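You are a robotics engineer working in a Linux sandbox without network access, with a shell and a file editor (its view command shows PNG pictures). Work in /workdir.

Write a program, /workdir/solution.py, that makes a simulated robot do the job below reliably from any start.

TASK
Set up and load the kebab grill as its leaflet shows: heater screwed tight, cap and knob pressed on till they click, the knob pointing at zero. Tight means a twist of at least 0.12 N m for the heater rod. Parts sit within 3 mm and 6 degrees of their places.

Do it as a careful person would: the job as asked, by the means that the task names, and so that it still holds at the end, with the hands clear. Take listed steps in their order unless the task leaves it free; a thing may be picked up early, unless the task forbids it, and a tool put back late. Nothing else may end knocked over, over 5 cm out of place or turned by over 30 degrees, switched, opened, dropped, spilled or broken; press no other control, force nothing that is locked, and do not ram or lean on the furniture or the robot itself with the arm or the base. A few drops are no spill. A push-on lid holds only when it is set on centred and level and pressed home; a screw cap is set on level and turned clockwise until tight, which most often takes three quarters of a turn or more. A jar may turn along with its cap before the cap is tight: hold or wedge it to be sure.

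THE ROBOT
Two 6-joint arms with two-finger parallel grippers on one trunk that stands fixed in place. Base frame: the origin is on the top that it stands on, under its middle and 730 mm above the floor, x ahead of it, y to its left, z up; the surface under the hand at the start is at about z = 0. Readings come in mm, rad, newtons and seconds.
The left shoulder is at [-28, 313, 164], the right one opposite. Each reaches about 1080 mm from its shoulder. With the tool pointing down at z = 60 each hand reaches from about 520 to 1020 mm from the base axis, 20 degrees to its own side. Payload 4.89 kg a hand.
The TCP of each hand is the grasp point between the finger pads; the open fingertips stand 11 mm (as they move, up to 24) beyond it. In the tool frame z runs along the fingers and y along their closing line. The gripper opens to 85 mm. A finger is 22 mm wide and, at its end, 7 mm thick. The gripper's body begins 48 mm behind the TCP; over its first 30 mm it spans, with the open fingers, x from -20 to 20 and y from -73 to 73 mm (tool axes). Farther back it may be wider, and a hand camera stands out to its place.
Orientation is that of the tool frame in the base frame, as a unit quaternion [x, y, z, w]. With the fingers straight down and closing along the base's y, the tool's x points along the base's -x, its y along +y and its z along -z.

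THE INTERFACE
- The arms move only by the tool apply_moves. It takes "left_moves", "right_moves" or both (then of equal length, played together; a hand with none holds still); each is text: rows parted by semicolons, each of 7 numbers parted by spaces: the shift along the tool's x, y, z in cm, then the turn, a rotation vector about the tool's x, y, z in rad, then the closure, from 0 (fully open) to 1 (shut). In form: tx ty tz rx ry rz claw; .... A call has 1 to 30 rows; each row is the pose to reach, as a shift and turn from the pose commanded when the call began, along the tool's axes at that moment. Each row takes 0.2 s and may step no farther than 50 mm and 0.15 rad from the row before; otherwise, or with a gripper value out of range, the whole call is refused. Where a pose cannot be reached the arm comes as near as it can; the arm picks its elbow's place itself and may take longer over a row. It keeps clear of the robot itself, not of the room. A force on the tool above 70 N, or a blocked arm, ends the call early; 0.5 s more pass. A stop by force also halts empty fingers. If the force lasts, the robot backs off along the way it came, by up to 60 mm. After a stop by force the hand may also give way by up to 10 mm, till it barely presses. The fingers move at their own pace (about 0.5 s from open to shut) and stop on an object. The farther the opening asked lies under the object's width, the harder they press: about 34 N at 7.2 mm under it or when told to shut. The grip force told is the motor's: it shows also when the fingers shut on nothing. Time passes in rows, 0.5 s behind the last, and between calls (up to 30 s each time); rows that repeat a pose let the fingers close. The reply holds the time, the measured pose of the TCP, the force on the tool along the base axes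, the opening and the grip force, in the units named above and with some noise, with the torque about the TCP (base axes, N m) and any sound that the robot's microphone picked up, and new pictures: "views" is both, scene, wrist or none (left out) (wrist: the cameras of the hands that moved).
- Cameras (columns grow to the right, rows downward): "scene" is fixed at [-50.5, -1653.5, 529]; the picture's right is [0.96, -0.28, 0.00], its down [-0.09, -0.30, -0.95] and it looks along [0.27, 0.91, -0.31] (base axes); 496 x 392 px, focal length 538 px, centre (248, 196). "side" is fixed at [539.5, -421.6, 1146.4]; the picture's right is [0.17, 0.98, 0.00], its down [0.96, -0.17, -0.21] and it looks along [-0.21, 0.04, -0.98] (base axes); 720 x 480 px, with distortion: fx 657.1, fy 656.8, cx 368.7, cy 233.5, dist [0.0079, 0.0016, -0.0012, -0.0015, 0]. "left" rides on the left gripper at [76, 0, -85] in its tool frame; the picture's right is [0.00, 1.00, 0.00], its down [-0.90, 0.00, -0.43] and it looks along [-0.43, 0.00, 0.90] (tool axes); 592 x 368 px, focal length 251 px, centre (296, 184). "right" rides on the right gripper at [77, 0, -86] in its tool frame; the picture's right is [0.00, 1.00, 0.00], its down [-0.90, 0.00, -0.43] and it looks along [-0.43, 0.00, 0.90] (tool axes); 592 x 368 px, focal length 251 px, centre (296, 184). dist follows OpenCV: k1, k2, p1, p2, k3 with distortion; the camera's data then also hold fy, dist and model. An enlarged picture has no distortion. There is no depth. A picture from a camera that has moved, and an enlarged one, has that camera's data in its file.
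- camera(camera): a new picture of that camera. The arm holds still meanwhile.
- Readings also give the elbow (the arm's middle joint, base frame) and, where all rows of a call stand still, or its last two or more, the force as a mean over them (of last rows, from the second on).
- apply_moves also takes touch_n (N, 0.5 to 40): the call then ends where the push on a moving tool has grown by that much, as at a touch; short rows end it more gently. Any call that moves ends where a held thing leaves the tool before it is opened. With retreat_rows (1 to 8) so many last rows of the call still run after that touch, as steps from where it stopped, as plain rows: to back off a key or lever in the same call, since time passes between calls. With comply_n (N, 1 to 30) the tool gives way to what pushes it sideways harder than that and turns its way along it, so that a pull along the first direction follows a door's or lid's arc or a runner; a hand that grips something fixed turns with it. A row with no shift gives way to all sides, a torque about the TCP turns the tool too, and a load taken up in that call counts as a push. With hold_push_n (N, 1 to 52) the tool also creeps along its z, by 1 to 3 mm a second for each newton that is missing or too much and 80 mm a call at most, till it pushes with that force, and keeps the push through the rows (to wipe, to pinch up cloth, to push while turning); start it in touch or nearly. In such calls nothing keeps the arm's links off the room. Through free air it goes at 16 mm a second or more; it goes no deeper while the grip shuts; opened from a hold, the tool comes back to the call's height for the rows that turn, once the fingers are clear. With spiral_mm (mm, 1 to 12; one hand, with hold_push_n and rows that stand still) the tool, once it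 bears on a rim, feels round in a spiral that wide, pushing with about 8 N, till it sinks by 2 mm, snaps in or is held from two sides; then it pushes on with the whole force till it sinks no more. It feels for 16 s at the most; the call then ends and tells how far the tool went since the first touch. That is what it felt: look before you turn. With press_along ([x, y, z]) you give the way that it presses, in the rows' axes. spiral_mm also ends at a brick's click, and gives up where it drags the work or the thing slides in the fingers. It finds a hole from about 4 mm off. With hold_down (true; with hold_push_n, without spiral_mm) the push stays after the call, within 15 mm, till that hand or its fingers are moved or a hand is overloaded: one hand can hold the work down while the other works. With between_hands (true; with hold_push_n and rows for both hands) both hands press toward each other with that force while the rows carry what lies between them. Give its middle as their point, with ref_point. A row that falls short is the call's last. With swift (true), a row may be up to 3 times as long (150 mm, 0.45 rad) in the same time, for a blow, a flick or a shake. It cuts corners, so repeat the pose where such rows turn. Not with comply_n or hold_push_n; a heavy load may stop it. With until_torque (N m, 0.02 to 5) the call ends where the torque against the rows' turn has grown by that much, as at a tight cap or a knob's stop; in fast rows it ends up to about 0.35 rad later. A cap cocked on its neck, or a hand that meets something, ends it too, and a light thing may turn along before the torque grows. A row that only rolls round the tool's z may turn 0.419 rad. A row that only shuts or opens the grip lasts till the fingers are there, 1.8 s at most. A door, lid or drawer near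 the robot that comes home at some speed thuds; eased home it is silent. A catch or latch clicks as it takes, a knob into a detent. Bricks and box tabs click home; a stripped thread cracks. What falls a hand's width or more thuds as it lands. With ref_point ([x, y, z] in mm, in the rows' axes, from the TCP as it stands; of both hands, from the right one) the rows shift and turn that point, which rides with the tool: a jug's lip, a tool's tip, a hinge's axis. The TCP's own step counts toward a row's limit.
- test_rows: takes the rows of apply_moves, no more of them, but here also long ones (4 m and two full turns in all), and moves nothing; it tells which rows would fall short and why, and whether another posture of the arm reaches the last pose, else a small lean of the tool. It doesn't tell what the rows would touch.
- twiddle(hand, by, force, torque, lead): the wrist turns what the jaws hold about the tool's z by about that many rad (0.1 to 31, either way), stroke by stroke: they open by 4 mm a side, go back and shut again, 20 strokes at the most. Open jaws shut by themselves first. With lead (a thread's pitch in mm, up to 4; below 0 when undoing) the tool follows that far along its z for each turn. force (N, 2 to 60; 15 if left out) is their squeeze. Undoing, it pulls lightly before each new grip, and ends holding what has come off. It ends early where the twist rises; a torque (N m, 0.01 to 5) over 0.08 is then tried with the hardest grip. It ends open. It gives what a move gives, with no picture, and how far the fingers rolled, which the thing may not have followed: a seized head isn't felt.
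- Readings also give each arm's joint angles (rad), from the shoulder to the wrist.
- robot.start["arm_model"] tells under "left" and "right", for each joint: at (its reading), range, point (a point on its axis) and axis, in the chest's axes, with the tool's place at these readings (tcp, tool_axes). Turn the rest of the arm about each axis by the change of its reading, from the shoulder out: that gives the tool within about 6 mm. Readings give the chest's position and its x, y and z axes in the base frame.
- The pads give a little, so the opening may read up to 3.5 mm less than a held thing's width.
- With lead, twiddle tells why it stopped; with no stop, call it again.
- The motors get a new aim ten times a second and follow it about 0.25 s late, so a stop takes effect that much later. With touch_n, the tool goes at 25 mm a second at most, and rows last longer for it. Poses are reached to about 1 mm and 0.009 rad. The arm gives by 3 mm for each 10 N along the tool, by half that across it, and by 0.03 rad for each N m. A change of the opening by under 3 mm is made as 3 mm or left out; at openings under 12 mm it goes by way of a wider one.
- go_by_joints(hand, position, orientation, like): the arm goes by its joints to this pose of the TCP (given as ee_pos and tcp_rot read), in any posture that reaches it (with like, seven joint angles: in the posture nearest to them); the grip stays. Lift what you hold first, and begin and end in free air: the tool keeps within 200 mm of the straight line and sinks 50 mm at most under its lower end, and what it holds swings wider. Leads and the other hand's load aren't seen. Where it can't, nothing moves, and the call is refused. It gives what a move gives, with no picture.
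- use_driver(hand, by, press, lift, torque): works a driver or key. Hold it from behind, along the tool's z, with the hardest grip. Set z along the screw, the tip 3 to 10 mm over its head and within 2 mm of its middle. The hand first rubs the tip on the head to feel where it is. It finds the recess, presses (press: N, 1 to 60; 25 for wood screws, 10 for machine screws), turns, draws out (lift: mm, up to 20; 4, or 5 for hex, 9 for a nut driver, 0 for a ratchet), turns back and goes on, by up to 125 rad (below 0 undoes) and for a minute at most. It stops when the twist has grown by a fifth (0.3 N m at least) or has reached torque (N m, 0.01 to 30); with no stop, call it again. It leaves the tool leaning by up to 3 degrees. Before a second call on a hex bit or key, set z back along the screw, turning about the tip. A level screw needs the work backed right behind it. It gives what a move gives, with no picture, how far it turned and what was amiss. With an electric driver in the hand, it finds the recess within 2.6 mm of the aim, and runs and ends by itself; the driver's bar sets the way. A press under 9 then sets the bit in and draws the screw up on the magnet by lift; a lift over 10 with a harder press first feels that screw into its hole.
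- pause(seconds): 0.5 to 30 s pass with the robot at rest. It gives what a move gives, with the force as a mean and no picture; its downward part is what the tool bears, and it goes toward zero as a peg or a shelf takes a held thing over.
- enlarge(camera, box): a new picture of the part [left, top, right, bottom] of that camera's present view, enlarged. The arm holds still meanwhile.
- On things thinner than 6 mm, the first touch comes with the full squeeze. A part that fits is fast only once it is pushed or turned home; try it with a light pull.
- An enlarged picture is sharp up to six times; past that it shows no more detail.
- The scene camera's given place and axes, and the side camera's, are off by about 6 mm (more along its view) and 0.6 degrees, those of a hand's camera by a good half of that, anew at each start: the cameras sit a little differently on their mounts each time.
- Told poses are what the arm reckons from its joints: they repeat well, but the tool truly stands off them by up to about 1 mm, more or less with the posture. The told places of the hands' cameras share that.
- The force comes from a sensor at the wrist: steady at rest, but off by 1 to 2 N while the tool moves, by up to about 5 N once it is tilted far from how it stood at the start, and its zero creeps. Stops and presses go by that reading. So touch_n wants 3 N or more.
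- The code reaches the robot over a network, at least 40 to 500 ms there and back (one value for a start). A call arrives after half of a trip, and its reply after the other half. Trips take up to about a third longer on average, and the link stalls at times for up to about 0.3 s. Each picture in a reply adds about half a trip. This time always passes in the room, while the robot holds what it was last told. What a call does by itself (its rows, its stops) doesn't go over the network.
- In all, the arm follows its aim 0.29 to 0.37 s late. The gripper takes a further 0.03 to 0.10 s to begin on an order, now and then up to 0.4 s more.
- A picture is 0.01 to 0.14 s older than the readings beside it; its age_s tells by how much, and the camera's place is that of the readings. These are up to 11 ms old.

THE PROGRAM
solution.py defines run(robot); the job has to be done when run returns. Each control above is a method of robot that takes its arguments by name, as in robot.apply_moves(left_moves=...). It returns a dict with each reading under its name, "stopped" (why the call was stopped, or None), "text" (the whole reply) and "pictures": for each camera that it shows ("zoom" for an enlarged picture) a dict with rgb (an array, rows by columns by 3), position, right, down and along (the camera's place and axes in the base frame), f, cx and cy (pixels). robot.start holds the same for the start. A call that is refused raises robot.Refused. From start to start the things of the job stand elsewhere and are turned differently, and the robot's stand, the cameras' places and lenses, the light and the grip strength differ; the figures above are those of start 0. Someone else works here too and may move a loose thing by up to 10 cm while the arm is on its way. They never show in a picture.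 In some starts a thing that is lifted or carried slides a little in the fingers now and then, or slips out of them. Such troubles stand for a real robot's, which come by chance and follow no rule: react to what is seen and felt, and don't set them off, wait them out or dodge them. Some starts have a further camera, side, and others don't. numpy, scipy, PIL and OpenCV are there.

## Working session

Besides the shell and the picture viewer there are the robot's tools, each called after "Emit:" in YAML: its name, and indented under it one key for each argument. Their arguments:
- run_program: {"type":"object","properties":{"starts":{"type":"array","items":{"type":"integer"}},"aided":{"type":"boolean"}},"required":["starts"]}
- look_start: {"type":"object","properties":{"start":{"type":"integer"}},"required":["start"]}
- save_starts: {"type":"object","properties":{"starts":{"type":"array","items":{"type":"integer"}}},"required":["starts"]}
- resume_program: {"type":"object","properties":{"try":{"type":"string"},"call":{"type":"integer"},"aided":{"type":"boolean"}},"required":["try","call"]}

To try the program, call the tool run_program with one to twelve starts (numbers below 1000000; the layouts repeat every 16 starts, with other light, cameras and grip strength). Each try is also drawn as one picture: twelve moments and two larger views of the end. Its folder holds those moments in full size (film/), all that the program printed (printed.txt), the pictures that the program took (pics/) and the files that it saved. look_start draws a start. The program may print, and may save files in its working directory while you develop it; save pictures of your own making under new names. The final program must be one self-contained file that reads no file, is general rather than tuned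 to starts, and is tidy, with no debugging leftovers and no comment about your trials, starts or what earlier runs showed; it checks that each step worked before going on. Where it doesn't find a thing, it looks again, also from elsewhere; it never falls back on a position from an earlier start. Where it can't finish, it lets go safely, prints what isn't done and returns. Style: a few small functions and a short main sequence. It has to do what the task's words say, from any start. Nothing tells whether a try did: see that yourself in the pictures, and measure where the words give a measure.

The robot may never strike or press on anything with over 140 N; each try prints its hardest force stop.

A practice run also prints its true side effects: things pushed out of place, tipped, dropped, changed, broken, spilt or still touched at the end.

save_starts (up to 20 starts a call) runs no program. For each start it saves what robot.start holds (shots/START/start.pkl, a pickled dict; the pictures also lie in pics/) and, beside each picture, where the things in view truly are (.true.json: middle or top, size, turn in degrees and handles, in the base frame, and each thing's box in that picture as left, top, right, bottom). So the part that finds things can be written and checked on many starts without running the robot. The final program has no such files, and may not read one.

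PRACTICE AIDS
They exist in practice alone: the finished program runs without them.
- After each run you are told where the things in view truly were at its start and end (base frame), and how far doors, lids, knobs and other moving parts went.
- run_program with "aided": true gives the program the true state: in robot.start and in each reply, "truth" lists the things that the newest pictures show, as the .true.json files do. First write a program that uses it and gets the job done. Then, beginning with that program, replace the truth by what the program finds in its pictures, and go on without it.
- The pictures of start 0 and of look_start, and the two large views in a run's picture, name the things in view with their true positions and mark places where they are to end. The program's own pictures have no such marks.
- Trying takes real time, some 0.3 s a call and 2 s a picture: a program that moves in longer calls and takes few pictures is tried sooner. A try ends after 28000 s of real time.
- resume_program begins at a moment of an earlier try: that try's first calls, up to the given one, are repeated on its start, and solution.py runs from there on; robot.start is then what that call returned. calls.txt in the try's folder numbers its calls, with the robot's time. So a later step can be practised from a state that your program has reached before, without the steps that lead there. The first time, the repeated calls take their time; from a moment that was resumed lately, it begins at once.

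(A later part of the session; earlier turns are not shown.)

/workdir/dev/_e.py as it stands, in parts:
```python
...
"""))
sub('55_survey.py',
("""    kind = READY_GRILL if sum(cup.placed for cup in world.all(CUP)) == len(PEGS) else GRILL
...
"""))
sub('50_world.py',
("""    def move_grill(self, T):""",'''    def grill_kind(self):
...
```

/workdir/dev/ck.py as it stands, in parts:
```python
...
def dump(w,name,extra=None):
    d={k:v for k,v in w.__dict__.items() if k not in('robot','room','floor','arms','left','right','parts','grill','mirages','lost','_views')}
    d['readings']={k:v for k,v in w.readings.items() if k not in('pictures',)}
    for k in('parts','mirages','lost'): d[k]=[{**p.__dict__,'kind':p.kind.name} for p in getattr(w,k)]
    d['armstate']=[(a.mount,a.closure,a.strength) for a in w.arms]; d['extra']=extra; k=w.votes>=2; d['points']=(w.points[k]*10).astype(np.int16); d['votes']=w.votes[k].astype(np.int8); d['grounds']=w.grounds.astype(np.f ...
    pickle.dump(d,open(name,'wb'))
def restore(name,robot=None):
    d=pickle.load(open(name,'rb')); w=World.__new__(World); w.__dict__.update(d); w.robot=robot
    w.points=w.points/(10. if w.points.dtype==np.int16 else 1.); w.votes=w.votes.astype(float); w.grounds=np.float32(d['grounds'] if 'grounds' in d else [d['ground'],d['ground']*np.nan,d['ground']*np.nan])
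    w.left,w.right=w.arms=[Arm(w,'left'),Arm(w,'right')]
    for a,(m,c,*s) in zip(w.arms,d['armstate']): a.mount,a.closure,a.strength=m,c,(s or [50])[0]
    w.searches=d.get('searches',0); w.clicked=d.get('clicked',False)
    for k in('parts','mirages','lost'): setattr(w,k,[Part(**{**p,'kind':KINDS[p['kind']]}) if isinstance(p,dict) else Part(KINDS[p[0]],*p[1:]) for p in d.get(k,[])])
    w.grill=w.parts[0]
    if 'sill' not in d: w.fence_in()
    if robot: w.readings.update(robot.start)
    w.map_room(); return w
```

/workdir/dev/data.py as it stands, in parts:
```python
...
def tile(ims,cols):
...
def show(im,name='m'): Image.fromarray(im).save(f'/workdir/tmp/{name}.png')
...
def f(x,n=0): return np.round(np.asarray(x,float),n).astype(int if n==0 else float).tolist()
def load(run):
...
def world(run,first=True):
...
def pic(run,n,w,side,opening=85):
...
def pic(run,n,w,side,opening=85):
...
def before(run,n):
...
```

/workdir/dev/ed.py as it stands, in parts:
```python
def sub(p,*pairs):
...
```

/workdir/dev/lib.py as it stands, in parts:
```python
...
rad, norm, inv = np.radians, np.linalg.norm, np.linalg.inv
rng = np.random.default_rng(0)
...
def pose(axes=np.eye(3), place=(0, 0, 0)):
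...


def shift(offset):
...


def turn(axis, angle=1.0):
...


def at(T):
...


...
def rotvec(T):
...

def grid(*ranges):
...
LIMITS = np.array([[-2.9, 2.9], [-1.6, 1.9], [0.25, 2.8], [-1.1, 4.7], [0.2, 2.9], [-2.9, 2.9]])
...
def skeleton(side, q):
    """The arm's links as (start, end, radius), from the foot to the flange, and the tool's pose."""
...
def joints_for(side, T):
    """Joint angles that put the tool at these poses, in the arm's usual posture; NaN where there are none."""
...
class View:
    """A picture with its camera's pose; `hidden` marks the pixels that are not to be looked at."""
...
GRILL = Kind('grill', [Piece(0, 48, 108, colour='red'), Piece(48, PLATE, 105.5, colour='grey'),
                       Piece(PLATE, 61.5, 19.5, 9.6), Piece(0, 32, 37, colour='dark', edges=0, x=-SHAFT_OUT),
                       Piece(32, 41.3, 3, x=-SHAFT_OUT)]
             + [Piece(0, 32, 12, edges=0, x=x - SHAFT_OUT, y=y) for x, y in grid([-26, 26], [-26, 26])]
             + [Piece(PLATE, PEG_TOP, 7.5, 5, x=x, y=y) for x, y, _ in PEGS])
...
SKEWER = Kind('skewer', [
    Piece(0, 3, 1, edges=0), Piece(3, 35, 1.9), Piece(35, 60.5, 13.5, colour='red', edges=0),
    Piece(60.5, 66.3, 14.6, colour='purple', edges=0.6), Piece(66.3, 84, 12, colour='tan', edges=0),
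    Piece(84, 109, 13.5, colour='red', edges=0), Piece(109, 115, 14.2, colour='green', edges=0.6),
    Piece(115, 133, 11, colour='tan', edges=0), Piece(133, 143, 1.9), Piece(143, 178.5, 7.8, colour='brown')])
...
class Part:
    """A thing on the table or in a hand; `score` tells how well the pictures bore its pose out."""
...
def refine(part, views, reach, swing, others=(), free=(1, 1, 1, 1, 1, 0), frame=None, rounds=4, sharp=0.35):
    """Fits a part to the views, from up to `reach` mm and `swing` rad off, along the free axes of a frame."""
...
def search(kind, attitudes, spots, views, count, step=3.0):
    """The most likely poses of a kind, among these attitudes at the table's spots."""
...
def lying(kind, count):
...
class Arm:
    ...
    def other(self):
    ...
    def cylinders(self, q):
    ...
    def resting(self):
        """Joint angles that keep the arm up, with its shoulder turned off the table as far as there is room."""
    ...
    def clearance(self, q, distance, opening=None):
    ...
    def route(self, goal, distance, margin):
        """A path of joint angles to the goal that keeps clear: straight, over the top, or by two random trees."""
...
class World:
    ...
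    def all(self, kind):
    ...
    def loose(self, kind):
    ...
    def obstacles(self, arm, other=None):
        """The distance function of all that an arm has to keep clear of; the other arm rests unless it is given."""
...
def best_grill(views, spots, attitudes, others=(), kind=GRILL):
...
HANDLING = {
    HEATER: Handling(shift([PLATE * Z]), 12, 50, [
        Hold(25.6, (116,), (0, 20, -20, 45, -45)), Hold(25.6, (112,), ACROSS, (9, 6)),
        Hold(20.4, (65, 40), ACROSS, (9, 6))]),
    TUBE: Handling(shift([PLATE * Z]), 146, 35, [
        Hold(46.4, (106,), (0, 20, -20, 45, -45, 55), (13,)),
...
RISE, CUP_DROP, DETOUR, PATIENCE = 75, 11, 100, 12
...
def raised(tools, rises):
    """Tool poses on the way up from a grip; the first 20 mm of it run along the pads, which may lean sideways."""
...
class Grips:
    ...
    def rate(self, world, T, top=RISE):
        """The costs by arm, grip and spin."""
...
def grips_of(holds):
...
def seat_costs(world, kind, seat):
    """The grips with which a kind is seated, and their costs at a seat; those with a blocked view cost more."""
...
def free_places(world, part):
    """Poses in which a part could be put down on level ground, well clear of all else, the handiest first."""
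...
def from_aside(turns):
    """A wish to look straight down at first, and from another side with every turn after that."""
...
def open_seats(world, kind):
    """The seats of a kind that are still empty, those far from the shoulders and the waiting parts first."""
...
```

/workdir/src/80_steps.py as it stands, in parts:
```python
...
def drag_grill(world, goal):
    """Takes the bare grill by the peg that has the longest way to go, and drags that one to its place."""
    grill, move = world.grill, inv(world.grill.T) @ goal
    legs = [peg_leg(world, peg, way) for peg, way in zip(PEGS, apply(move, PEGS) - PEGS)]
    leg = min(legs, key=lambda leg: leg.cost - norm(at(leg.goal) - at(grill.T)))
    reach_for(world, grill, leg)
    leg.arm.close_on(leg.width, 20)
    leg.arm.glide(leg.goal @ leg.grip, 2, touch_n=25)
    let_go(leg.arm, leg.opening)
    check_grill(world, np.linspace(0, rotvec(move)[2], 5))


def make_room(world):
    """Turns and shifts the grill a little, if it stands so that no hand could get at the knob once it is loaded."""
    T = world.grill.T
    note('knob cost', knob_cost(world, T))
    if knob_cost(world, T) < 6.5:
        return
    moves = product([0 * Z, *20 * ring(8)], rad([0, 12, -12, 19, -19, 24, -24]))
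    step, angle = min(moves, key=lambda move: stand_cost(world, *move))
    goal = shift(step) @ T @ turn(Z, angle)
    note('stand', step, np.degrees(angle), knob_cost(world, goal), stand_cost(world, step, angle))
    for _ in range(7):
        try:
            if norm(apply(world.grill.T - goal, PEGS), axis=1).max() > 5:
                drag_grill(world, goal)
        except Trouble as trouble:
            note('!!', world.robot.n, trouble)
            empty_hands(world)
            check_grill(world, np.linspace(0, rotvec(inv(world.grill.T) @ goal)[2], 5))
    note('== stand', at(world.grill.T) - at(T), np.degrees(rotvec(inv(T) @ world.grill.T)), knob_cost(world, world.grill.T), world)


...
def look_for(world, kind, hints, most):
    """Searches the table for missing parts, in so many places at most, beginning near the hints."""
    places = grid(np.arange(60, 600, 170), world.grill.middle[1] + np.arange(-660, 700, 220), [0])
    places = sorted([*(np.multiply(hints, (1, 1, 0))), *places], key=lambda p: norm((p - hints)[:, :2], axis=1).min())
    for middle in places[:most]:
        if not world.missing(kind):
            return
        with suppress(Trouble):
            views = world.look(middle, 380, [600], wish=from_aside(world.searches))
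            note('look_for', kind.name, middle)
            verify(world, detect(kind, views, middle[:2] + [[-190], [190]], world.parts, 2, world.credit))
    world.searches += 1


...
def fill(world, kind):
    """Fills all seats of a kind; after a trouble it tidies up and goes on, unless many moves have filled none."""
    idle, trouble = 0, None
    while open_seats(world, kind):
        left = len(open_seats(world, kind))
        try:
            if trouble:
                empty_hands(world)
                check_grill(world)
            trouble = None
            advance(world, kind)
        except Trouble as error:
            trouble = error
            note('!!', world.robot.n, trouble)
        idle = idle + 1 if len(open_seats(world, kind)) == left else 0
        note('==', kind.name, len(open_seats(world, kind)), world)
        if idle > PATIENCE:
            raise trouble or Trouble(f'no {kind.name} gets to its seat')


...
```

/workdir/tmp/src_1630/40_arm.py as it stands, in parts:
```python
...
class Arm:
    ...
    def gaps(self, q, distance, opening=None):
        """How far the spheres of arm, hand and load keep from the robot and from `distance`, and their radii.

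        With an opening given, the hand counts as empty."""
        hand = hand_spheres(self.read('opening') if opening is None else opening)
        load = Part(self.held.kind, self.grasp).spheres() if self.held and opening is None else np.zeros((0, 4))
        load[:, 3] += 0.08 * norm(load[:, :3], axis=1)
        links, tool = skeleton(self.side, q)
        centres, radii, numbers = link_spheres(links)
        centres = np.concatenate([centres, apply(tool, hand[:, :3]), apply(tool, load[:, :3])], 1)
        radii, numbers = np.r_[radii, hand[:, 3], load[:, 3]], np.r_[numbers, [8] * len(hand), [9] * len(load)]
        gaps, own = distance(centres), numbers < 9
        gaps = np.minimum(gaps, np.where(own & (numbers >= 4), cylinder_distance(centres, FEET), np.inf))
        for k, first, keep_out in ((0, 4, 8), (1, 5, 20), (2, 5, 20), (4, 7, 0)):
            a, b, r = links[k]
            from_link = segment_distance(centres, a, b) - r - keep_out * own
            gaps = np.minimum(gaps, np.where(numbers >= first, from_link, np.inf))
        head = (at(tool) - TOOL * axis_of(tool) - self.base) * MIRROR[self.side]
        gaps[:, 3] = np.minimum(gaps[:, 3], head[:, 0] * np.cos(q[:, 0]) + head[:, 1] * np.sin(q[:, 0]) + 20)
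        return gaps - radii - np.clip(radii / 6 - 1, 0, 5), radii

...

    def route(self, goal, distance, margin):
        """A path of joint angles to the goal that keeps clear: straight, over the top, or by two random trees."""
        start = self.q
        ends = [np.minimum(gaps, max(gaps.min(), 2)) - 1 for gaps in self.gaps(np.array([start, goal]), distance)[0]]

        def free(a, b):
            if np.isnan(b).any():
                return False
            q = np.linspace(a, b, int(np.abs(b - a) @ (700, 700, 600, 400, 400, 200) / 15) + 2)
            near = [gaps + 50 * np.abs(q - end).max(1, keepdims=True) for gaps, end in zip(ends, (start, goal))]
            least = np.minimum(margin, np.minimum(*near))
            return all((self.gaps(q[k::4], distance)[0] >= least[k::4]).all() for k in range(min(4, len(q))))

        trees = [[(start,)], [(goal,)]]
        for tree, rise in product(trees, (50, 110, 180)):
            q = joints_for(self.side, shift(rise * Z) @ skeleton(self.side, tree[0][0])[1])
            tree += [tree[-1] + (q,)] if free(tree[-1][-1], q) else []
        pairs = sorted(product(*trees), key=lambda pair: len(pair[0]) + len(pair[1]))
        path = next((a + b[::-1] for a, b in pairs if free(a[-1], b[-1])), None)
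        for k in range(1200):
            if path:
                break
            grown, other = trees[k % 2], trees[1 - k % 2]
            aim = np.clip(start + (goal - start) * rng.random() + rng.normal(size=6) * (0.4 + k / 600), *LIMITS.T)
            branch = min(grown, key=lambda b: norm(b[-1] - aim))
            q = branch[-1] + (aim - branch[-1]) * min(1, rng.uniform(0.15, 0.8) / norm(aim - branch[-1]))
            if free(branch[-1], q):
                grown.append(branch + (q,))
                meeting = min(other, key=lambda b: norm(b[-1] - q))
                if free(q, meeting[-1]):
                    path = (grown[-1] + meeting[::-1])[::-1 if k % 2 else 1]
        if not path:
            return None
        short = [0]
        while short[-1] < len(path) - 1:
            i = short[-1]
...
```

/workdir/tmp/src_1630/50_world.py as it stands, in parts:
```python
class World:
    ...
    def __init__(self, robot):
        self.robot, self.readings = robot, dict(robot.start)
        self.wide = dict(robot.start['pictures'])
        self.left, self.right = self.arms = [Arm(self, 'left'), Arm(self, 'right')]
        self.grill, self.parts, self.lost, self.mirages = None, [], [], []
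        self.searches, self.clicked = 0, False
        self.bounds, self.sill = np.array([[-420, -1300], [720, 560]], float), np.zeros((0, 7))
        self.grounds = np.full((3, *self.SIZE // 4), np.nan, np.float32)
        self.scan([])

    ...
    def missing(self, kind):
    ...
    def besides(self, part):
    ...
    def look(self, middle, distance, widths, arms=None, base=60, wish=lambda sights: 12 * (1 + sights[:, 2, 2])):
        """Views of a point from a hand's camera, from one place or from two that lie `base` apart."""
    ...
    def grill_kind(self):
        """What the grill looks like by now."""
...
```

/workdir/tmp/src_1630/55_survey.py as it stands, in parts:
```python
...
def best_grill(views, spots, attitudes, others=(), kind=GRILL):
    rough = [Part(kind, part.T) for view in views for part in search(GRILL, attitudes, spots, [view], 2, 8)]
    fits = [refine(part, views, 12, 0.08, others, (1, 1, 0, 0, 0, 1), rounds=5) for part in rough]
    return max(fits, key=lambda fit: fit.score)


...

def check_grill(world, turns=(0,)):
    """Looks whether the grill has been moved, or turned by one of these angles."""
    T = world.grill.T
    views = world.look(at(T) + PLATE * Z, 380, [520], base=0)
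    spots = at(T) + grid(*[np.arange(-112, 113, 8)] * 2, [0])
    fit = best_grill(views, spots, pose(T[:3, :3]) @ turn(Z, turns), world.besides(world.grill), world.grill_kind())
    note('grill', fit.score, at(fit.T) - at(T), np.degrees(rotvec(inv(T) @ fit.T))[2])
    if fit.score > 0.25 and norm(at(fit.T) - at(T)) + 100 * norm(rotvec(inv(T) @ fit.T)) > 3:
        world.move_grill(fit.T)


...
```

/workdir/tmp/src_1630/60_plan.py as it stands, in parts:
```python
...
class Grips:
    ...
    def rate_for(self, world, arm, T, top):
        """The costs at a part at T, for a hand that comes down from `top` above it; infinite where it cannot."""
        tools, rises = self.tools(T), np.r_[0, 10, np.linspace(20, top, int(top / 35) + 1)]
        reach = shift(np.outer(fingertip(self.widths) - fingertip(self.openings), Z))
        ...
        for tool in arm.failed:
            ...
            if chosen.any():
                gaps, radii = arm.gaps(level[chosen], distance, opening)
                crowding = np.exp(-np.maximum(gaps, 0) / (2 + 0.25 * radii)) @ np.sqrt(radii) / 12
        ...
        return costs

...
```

```bash
cd /workdir/dev; grep -E "^(knob cost|stand|== stand|grill)" ../runs/054_start154/log.txt | head -14; cat > _a.py <<'E'
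from data import *
import os
r='/workdir/runs/053_start154'
w,_=world('054_start154')
fs=sorted(glob.glob(r+'/pics/*.png'),key=lambda s:int(s.split('/')[-1].split('_')[0]))
calls=[l.split() for l in open(r+'/calls.txt')]
pc=[c for c in calls if c[-1] in('enlarge','camera')]
fs=fs[len(fs)-len(pc):]
print([c[0] for c in calls if c[-1]=='twiddle'])
T=w.grill.T; last=-100
for c,x in zip(pc,fs):
    j=json.load(open(x[:-4]+'.json')); p=np.array(j['position']); a=np.array(j['along']); g=p-a*(p[2]-50)/a[2]
    if norm(g[:2]-(305,-430))<40 and 380<p[2]<480 and int(c[0])>80:
        j['rgb']=np.array(Image.open(x).convert('RGB')); v=View(j,w.right,np.zeros((0,4)))
        fit=best_grill([v],at(T)+grid(*[np.arange(-48,49,8)]*2,[0]),turn(Z,rad(np.arange(5,-45,-5))))
        print(c[0],os.path.basename(x),round(fit.score,2),f(at(fit.T)[:2]),f(np.degrees(rotvec(fit.T))[2],1))
E
python3 _a.py
```

```text
knob cost inf
stand [14.14, 14.14, 0.0] -24.0 2.73 4.07
grill 0.43 [19.77, 16.13, 0.0] -15.6
grill 0.36 [-9.45, -3.75, 0.0] -6.0
grill 0.4 [-0.28, 1.12, 0.0] -0.59
grill 0.38 [-1.33, -0.07, 0.0] -0.54
== stand [13.78, 12.59, 0.0] [0.0, 0.0, -21.6] 3.7 163 339
grill 0.37 [1.65, -1.71, 0.0] 1.34
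grill 0.47 [-0.02, 0.11, -0.0] -0.28
grill 0.47 [0.3, -0.17, -0.0] 0.05
grill 0.48 [0.41, -0.24, -0.0] 0.04
grill 0.48 [0.31, -0.53, -0.0] 0.13
grill 0.45 [0.23, -0.48, -0.0] 0.45
grill 0.46 [-0.08, -0.58, 0.0] 0.51
['348', '349', '350']
303 343_zoom.png 0.42 [347, -450] -35.0
1200 1265_zoom.png 0.15 [348, -447] -30.8
```

```bash
cd /workdir/dev; cat > _a.py <<'E'
from data import *
import os
r='/workdir/runs/053_start154'
w,_=world('054_start154')
fs=sorted(glob.glob(r+'/pics/*.png'),key=lambda s:int(s.split('/')[-1].split('_')[0]))
calls=[l.split() for l in open(r+'/calls.txt')]
pc=[c for c in calls if c[-1] in('enlarge','camera')]
fs=fs[len(fs)-len(pc):]
T=w.grill.T; ims=[]
for c,x in zip(pc,fs):
    j=json.load(open(x[:-4]+'.json')); p=np.array(j['position']); a=np.array(j['along']); g=p-a*(p[2]-50)/a[2]
    if 85<int(c[0])<345 and norm(g[:2]-(305,-430))<200:
        j['rgb']=np.array(Image.open(x).convert('RGB')); v=View(j,w.right,np.zeros((0,4)))
        fit=best_grill([v],at(T)+grid(*[np.arange(-48,73,8)]*2,[0]),turn(Z,rad(np.arange(5,-45,-5))))
        print(c[0],os.path.basename(x),int(p[2]),round(fit.score,2),f(at(fit.T)[:2]),f(np.degrees(rotvec(fit.T))[2],1))
        if p[2]>300: ims.append(cv2.resize(j['rgb'],None,fx=.66,fy=.66))
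show(tile(ims[:12],3))
E
python3 _a.py
```

```text
88 108_zoom.png 269 0.33 [325, -444] -0.9
98 120_zoom.png 221 0.27 [326, -445] 0.3
110 134_zoom.png 430 0.39 [343, -432] -15.2
117 142_zoom.png 240 0.48 [347, -431] -15.0
129 156_zoom.png 430 0.4 [356, -462] -21.4
133 160_zoom.png 221 0.46 [357, -462] -21.5
145 173_zoom.png 429 0.38 [348, -447] -34.9
149 178_zoom.png 220 0.44 [349, -446] -34.8
154 183_zoom.png 429 0.41 [348, -447] -34.9
158 188_zoom.png 260 0.29 [348, -446] -34.6
163 193_zoom.png 429 0.39 [348, -447] -34.9
167 197_zoom.png 240 0.4 [348, -446] -34.5
172 203_zoom.png 431 0.41 [349, -447] -34.9
177 208_zoom.png 240 0.44 [348, -446] -34.8
182 214_zoom.png 430 0.36 [348, -447] -34.9
203 236_zoom.png 310 0.08 [395, -479] -34.7
206 240_zoom.png 310 0.06 [400, -489] -43.5
209 243_zoom.png 310 0.06 [401, -491] 0.3
220 255_zoom.png 428 0.4 [349, -447] -34.9
223 258_zoom.png 350 0.37 [349, -448] -34.5Traceback (most recent call last):
  File "/workdir/dev/_a.py", line 14, in <module>
    fit=best_grill([v],at(T)+grid(*[np.arange(-48,73,8)]*2,[0]),turn(Z,rad(np.arange(5,-45,-5))))
  File "/workdir/dev/lib.py", line 1088, in best_grill
    return max(fits, key=lambda fit: fit.score)
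ValueError: max() iterable argument is empty
```

View /workdir/tmp/m.png

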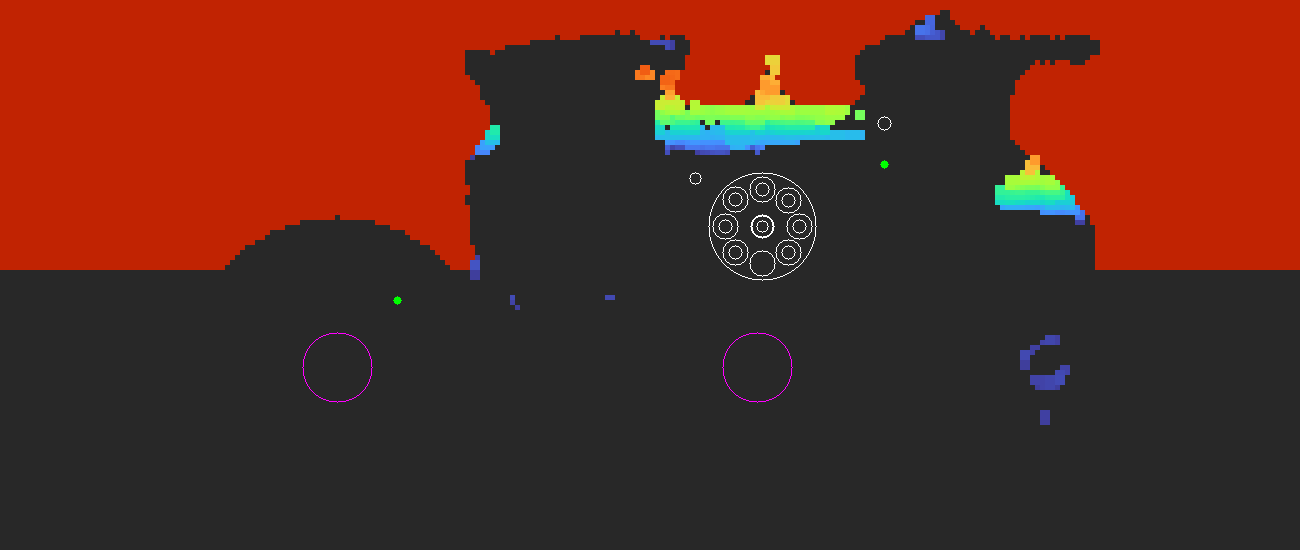

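```bash
cd /workdir/dev; cat > bench_route.py <<'E'
"""Builds / runs a batch of tight route problems."""
from data import *
import os,lib
def setq(w,a,q,opening):
    T=skeleton(a.side,q)[1]; s=a.side
    w.readings[s+'_joint angles']=np.insert(q,2,0).tolist(); w.readings[s+'_ee_pos']=at(T).tolist(); w.readings[s+'_tcp_rot']=Rotation.from_matrix(T[:3,:3]).as_quat().tolist(); w.readings[s+'_opening']=opening
def make():
    cases=[]; R=np.random.default_rng(1)
    for run,n in (('054_start154',1169),('054_start168',900),('052_start138',1135),('051_start131',900),('051_start144',900),('052_start142',1000),('051_start152',900)):
        ns=sorted(int(s.split('_')[-1][:-4]) for s in glob.glob(f'/workdir/runs/{run}/ck_*.pkl')); n=max(k for k in ns if k<=n)
        w,_=world(run,n)
        seats=open_seats(w,SKEWER)
        if not seats: continue
        w.parts=[p for p in w.parts if p.placed or p.kind is not SKEWER]
        part=Part(SKEWER,lying(SKEWER,1)[0]); got=0
        for a in w.arms: setq(w,a,a.resting(),85)
        places=free_places(w,part); seating,end=seat_costs(w,SKEWER,seats[0]); moving=grips_of(HANDLING[SKEWER].holds)
        for place in places[R.permutation(len(places))][:400]:
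            leg=seating.leg(w,seating.rate(w,place),end,w.grill.T@seats[0])
            if 9<leg.cost<np.inf:
                a=leg.arm
                cases.append((run,n,a.side,joints_for(a.side,raised(place@leg.grip,RISE)),joints_for(a.side,shift(48*Z)@leg.goal@leg.grip),inv(leg.grip),16)); got+=1
                if got>=10: break
        print(run,n,got,flush=True)
    pickle.dump(cases,open('/workdir/tmp/routes.pkl','wb'))
def bench(part=0,of=1):
    cases=pickle.load(open('/workdir/tmp/routes.pkl','rb'))[part::of]; ws={}; res=[]
    for run,n,side,q0,q1,grasp,op in cases:
        if (run,n) not in ws:
            w,_=world(run,n); w.parts=[p for p in w.parts if p.placed or p.kind is not SKEWER]; ws={(run,n):w}
        w=ws[run,n]; a=getattr(w,side)
        for b in w.arms: b.held=None; setq(w,b,b.resting(),85)
        setq(w,a,q0,op); a.held,a.grasp=Part(SKEWER,np.eye(4)),grasp
        D=w.obstacles(a,a.other.cylinders(a.other.q)); t=time.time()
        p=a.route(q1,D,12); m=12
        if not p: p=a.route(q1,D,3); m=3
        res.append((m if p else 0,len(p or ()),round(time.time()-t,1),round(float(a.clearance(q0,D)[0]),1)))
    print(res); r=np.array(res); print('n',len(r),'m12',(r[:,0]==12).sum(),'m3',(r[:,0]==3).sum(),'fail',(r[:,0]==0).sum(),'time',r[:,2].sum())
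if __name__=='__main__':
    make() if sys.argv[1]=='make' else bench(*map(int,sys.argv[1:]))
E
time python3 bench_route.py make; (python3 bench_route.py 0 2 > ../tmp/b0.txt &  python3 bench_route.py 1 2 > ../tmp/b1.txt; wait); cat ../tmp/b0.txt ../tmp/b1.txt
```

```text
054_start154 1169 10
054_start168 896 3
052_start138 1135 9
051_start131 900 6
051_start144 883 9
052_start142 935 1
051_start152 874 1
[(12, 6, 0.5, 16.1), (12, 7, 2.4, 2.7), (0, 0, 23.3, 0.6), (12, 9, 2.5, 1.3), (12, 8, 1.7, 2.7), (12, 5, 1.7, 24.5), (12, 5, 5.3, 9.1), (12, 6, 3.2, 7.3), (12, 7, 9.1, 4.0), (12, 7, 0.7, 5.9), (3, 5, 12.3, 2.0), (12, 3, 0.1, 9.0), (12, 7, 1.3, 14.9), (12, 4, 0.4, 6.0), (12, 4, 0.8, 9.1), (12, 6, 1.9, 3.7), (12, 3, 0.8, 8.5), (12, 7, 0.7, 4.6), (12, 5, 2.7, 4.9), (12, 5, 9.3, 1.4)]
n 20 m12 18 m3 1 fail 1 time 80.7
[(12, 8, 5.3, 1.7), (3, 5, 12.8, 7.4), (3, 5, 12.1, 1.4), (3, 5, 11.3, 4.3), (0, 0, 21.8, 0.5), (12, 5, 0.9, 22.7), (3, 4, 8.6, 2.9), (12, 5, 1.9, 44.3), (12, 6, 4.2, 0.3), (3, 7, 7.8, 0.4), (12, 7, 1.1, 1.7), (12, 4, 0.2, 7.8), (12, 4, 0.4, 13.7), (12, 7, 4.3, 8.0), (12, 5, 2.9, 9.1), (12, 5, 0.4, 38.4), (12, 4, 0.2, 23.5), (12, 5, 1.3, 17.5), (12, 4, 0.2, 8.4)]
n 19 m12 13 m3 5 fail 1 time 97.7
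real	1m9.663s
user	1m16.432s
sys	0m0.386s
```

```bash
cd /workdir/dev; cat > _a.py <<'E'
from ed import sub
sub('40_arm.py',
('''        """How far the spheres of arm, hand and load keep from the robot and from `distance`, and their radii.
''','''        """How far the spheres of arm, hand and load keep from the robot and from `distance`; their centres and radii.
'''),
("return gaps - radii - np.clip(radii / 6 - 1, 0, 5), radii","return gaps - radii - np.clip(radii / 6 - 1, 0, 5), centres, radii"),
('''    def route(self, goal, distance, margin):
        """A path of joint angles to the goal that keeps clear: straight, over the top, or by two random trees."""
        start = self.q
        ends = [np.minimum(gaps, max(gaps.min(), 2)) - 1 for gaps in self.gaps(np.array([start, goal]), distance)[0]]

        def free(a, b):
            if np.isnan(b).any():
                return False
            q = np.linspace(a, b, int(np.abs(b - a) @ (700, 700, 600, 400, 400, 200) / 15) + 2)
            near = [gaps + 50 * np.abs(q - end).max(1, keepdims=True) for gaps, end in zip(ends, (start, goal))]
            least = np.minimum(margin, np.minimum(*near))
            return all((self.gaps(q[k::4], distance)[0] >= least[k::4]).all() for k in range(min(4, len(q))))

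        trees = [[(start,)], [(goal,)]]
        for tree, rise in product(trees, (50, 110, 180)):
            q = joints_for(self.side, shift(rise * Z) @ skeleton(self.side, tree[0][0])[1])
            tree += [tree[-1] + (q,)] if free(tree[-1][-1], q) else []
        pairs = sorted(product(*trees), key=lambda pair: len(pair[0]) + len(pair[1]))
        path = next((a + b[::-1] for a, b in pairs if free(a[-1], b[-1])), None)
        for k in range(1200):
            if path:
                break
            grown, other = trees[k % 2], trees[1 - k % 2]
            aim = np.clip(start + (goal - start) * rng.random() + rng.normal(size=6) * (0.4 + k / 600), *LIMITS.T)
            branch = min(grown, key=lambda b: norm(b[-1] - aim))
            q = branch[-1] + (aim - branch[-1]) * min(1, rng.uniform(0.15, 0.8) / norm(aim - branch[-1]))
            if free(branch[-1], q):
''','''    def passage(self, ends, distance, margin):
        """A test of straight ways between joint angles; what lacks the margin at an end must gain it as it leaves."""
        tight, places, _ = self.gaps(ends, distance)
        tight = np.minimum(tight, np.maximum(tight.min(1, keepdims=True), 2)) - 1

        def clear(q):
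            gaps, centres, _ = self.gaps(q, distance)
            least = (tight + norm(centres[:, None] - places, axis=-1) / 10).min(1)
            return (gaps >= np.minimum(least, margin)).all()

        def free(a, b):
            if np.isnan(b).any():
                return False
            q = np.linspace(a, b, int(np.abs(b - a) @ (700, 700, 600, 400, 400, 200) / 15) + 2)
            return all(clear(q[k::4]) for k in range(min(4, len(q))))
        return free

    def sprout(self, tree, aim):
        """A branch of a tree and a random step on from it: of the joints towards an aim, or a small one of the tool."""
        if rng.random() < 0.6:
            branch = min(tree, key=lambda b: norm(b[-1] - aim))
            return branch, branch[-1] + (aim - branch[-1]) * min(1, rng.uniform(0.1, 0.8) / norm(aim - branch[-1]))
        branch, (step, swing) = tree[rng.integers(len(tree))], rng.normal(size=(2, 3))
        return branch, joints_for(self.side, shift(40 * step) @ skeleton(self.side, branch[-1])[1] @ turn(0.15 * swing))

    def route(self, goal, distance, margin):
        """A path of joint angles to the goal that keeps clear: straight, over the top, or by two random trees."""
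        start = self.q
        free, trees = self.passage(np.array([start, goal]), distance, margin), [[(start,)], [(goal,)]]
        for tree, rise in product(trees, (50, 110, 180)):
            q = joints_for(self.side, shift(rise * Z) @ skeleton(self.side, tree[0][0])[1])
            tree += [tree[-1] + (q,)] if free(tree[-1][-1], q) else []
        pairs = sorted(product(*trees), key=lambda pair: len(pair[0]) + len(pair[1]))
        path = next((a + b[::-1] for a, b in pairs if free(a[-1], b[-1])), None)
        for k in range(2000):
            if path:
                break
            grown, other = trees[k % 2], trees[1 - k % 2]
            aim = np.clip(start + (goal - start) * rng.random() + rng.normal(size=6) * (0.4 + k / 1000), *LIMITS.T)
            branch, q = self.sprout(grown, aim)
            if free(branch[-1], q):
'''))
sub('60_plan.py',("gaps, radii = arm.gaps(","gaps, _, radii = arm.gaps("))
E
python3 _a.py; ./go.sh;  (python3 bench_route.py 0 2 > ../tmp/b0.txt &  python3 bench_route.py 1 2 > ../tmp/b1.txt; wait); cat ../tmp/b0.txt ../tmp/b1.txt
cat > _b.py <<'E'
from why import *
w,_=world('054_start154',1205)
a=w.right; p=w.loose(SKEWER)[0]
T0=shift(-75*Z)@a.T
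a.held=p; a.grasp=inv(T0)@p.T
D=w.obstacles(a,a.other.cylinders(a.other.q))
t=time.time()
goal=a.resting()
for m in (12,3):
    for k in range(3): 
        path=a.route(goal,D,m); print(m,path and len(path),round(time.time()-t,1))
E
python3 _b.py
```

```text
[(12, 6, 0.7, 16.1), (12, 5, 1.7, 2.7), (12, 5, 1.5, 0.6), (12, 5, 1.7, 1.3), (12, 5, 1.0, 2.7), (12, 5, 1.2, 24.5), (12, 6, 8.3, 9.1), (12, 5, 2.2, 7.3), (12, 3, 0.4, 4.0), (12, 4, 1.0, 5.9), (12, 5, 0.9, 2.0), (12, 5, 0.4, 9.0), (12, 6, 1.2, 14.9), (12, 6, 0.9, 6.0), (12, 6, 1.1, 9.1), (12, 6, 3.9, 3.7), (12, 6, 1.5, 8.5), (12, 5, 1.7, 4.6), (12, 6, 0.6, 4.9), (12, 4, 1.3, 1.4)]
n 20 m12 20 m3 0 fail 0 time 33.2
[(12, 6, 2.3, 1.7), (12, 5, 2.6, 7.4), (12, 7, 1.8, 1.4), (12, 5, 1.2, 4.3), (12, 7, 2.5, 0.5), (12, 5, 1.1, 22.7), (12, 6, 1.8, 2.9), (12, 4, 0.9, 44.3), (12, 4, 1.0, 0.3), (12, 4, 0.7, 0.4), (12, 5, 1.6, 1.7), (12, 5, 0.4, 7.8), (12, 4, 1.3, 13.7), (12, 7, 5.2, 8.0), (12, 7, 6.4, 9.1), (12, 5, 0.9, 38.4), (12, 5, 1.1, 23.5), (12, 7, 1.4, 17.5), (12, 4, 0.3, 8.4)]
n 19 m12 19 m3 0 fail 0 time 34.5
12 4 4.4
12 3 5.8
12 5 9.2
3 5 12.1
3 3 16.1
3 4 19.4
```

```bash
cd /workdir/dev; cat > _a.py <<'E'
from ed import sub
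sub('55_survey.py',
('''    rough = [Part(kind, part.T) for view in views for part in search(GRILL, attitudes, spots, [view], 2, 8)]
    fits = [refine(part, views, 12, 0.08, others, (1, 1, 0, 0, 0, 1), rounds=5) for part in rough]
''','''    rough = [part for view, T in product(views, attitudes) for part in search(GRILL, [T], spots, [view], 2, 8)]
    fits = [refine(Part(kind, part.T), views, 12, 0.08, others, (1, 1, 0, 0, 0, 1), rounds=5) for part in rough]
'''),
('''def check_grill(world, turns=(0,)):
    """Looks whether the grill has been moved, or turned by one of these angles."""
    T = world.grill.T
''','''def check_grill(world):
    """Looks whether the grill has been moved or turned."""
    T, turns = world.grill.T, np.linspace(-0.33, 0.33, 7)
'''))
sub('80_steps.py',
("    check_grill(world, np.linspace(0, rotvec(move)[2], 5))\n","    check_grill(world)\n"),
("            check_grill(world, np.linspace(0, rotvec(inv(world.grill.T) @ goal)[2], 5))\n","            check_grill(world)\n"),
('''    """Searches the table for missing parts, in so many places at most, beginning near the hints."""
    places = grid(np.arange(60, 600, 170), world.grill.middle[1] + np.arange(-660, 700, 220), [0])
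    places = sorted([*(np.multiply(hints, (1, 1, 0))), *places], key=lambda p: norm((p - hints)[:, :2], axis=1).min())
    for middle in places[:most]:
        if not world.missing(kind):
            return
        with suppress(Trouble):
            views = world.look(middle, 380, [600], wish=from_aside(world.searches))
''','''    """Searches the table for missing parts in so many places at most: those near the hints, and the less searched."""
    def visits(place):
        return sum(norm(place - other) < 60 for sought, other in world.searched if sought is kind)

    hints = np.multiply(hints, (1, 1, 0))
    places = [*hints, *grid(np.arange(60, 600, 170), world.grill.middle[1] + np.arange(-660, 700, 220), [0])]
    for middle in sorted(places, key=lambda p: norm(p - hints, axis=1).min() + 150 * visits(p))[:most]:
        if not world.missing(kind):
            return
        with suppress(Trouble):
            views = world.look(middle, 380, [600], wish=from_aside(visits(middle)))
'''),
("    world.searches += 1\n","        world.searched.append((kind, middle))\n"))
sub('50_world.py',("self.searches, self.clicked = 0, False","self.searched, self.clicked = [], False"))
E
python3 _a.py
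sed -i "s/w.searches=d.get('searches',0);/w.searched=[];/; s/'lost','_views')}/'lost','_views','searched')}/" ck.py; ./go.sh
cat > _b.py <<'E'
from data import *
import os
# 1: lost track case
r='/workdir/runs/053_start154'
w,_=world('054_start154')
turns=np.linspace(-0.33,0.33,7)
def check(v,T,others,kind):
    t=time.time()
    fit=best_grill([v],at(T)+grid(*[np.arange(-112,113,8)]*2,[0]),pose(T[:3,:3])@turn(Z,turns),others,kind)
    return round(fit.score,2),f(at(fit.T)[:2]-at(T)[:2]),f(np.degrees(rotvec(inv(T)@fit.T))[2],1),round(time.time()-t)
for n,T in ((134,shift([325,-444,0])),(156,shift([343,-432,0])@turn(Z,rad(-15))),(173,shift([356,-462,0])@turn(Z,rad(-21.4)))):
    j=json.load(open(f'{r}/pics/{n}_zoom.json')); j['rgb']=np.array(Image.open(f'{r}/pics/{n}_zoom.png').convert('RGB'))
    print(n,check(View(j,w.right,np.zeros((0,4))),T,(),GRILL))
# 2: loaded grills
for run in ('054_start154','052_start138','052_start142','052_start132'):
    last=0; done=0
    for l in open(f'/workdir/runs/{run}/log.txt'):
        if (m:=re.match(r'#(\d+) enlarge (\w+)',l)): last,side=int(m[1]),m[2]
        if l.startswith('grill') and last>400 and done<5:
            w=before(run,last); v=pic(run,last,w,side); done+=1
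            print(run,last,l.strip(),'->',check(v,w.grill.T,w.besides(w.grill),w.grill_kind()),flush=True)
E
python3 _b.py
```

```text
134 (np.float64(0.39), [18, 12], -15.2, 3)
156 (np.float64(0.4), [13, -30], -6.4, 3)
173 (np.float64(0.38), [-8, 15], -13.5, 3)
054_start154 514 grill 0.37 [1.65, -1.71, 0.0] 1.34 -> (np.float64(0.37), [2, -2], 1.3, 3)
054_start154 679 grill 0.47 [-0.02, 0.11, -0.0] -0.28 -> (np.float64(0.47), [0, 0], -0.3, 8)
054_start154 907 grill 0.47 [0.3, -0.17, -0.0] 0.05 -> (np.float64(0.48), [0, 0], -0.0, 8)
054_start154 931 grill 0.48 [0.41, -0.24, -0.0] 0.04 -> (np.float64(0.47), [0, 0], 0.0, 8)
054_start154 1073 grill 0.48 [0.31, -0.53, -0.0] 0.13 -> (np.float64(0.49), [0, -1], 0.1, 8)
052_start138 688 grill 0.55 [-2.45, 1.95, 0.0] -1.67 -> (np.float64(0.53), [-2, 2], -1.7, 8)
052_start138 737 grill 0.54 [-0.08, -0.74, -0.0] 0.07 -> (np.float64(0.54), [0, -1], 0.2, 8)
052_start138 836 grill 0.54 [-0.7, -0.8, -0.0] -0.03 -> (np.float64(0.54), [-1, -1], -0.0, 8)
052_start138 852 grill 0.53 [-0.7, -1.28, -0.0] -0.03 -> (np.float64(0.53), [-1, -1], -0.0, 8)
052_start138 875 grill 0.53 [-0.51, -0.63, -0.0] 0.0 -> (np.float64(0.53), [-1, -1], -0.1, 7)
052_start142 788 grill 0.54 [3.24, -1.01, 0.0] -0.82 -> (np.float64(0.53), [3, -1], -0.8, 8)
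052_start142 808 grill 0.55 [0.01, -0.08, -0.0] 0.11 -> (np.float64(0.55), [0, 0], 0.1, 8)
052_start142 1030 grill 0.53 [1.0, -0.49, -0.0] -0.39 -> (np.float64(0.53), [1, 0], -0.4, 7)
052_start132 517 grill 0.49 [-1.39, 0.28, -0.0] -0.22 -> (np.float64(0.49), [-1, 0], -0.1, 7)
052_start132 834 grill 0.43 [0.17, -1.24, -0.0] -0.7 -> (np.float64(0.43), [0, -1], -0.7, 7)
052_start132 901 grill 0.45 [-0.43, 1.0, -0.0] 0.24 -> (np.float64(0.45), [0, 1], 0.3, 7)
```

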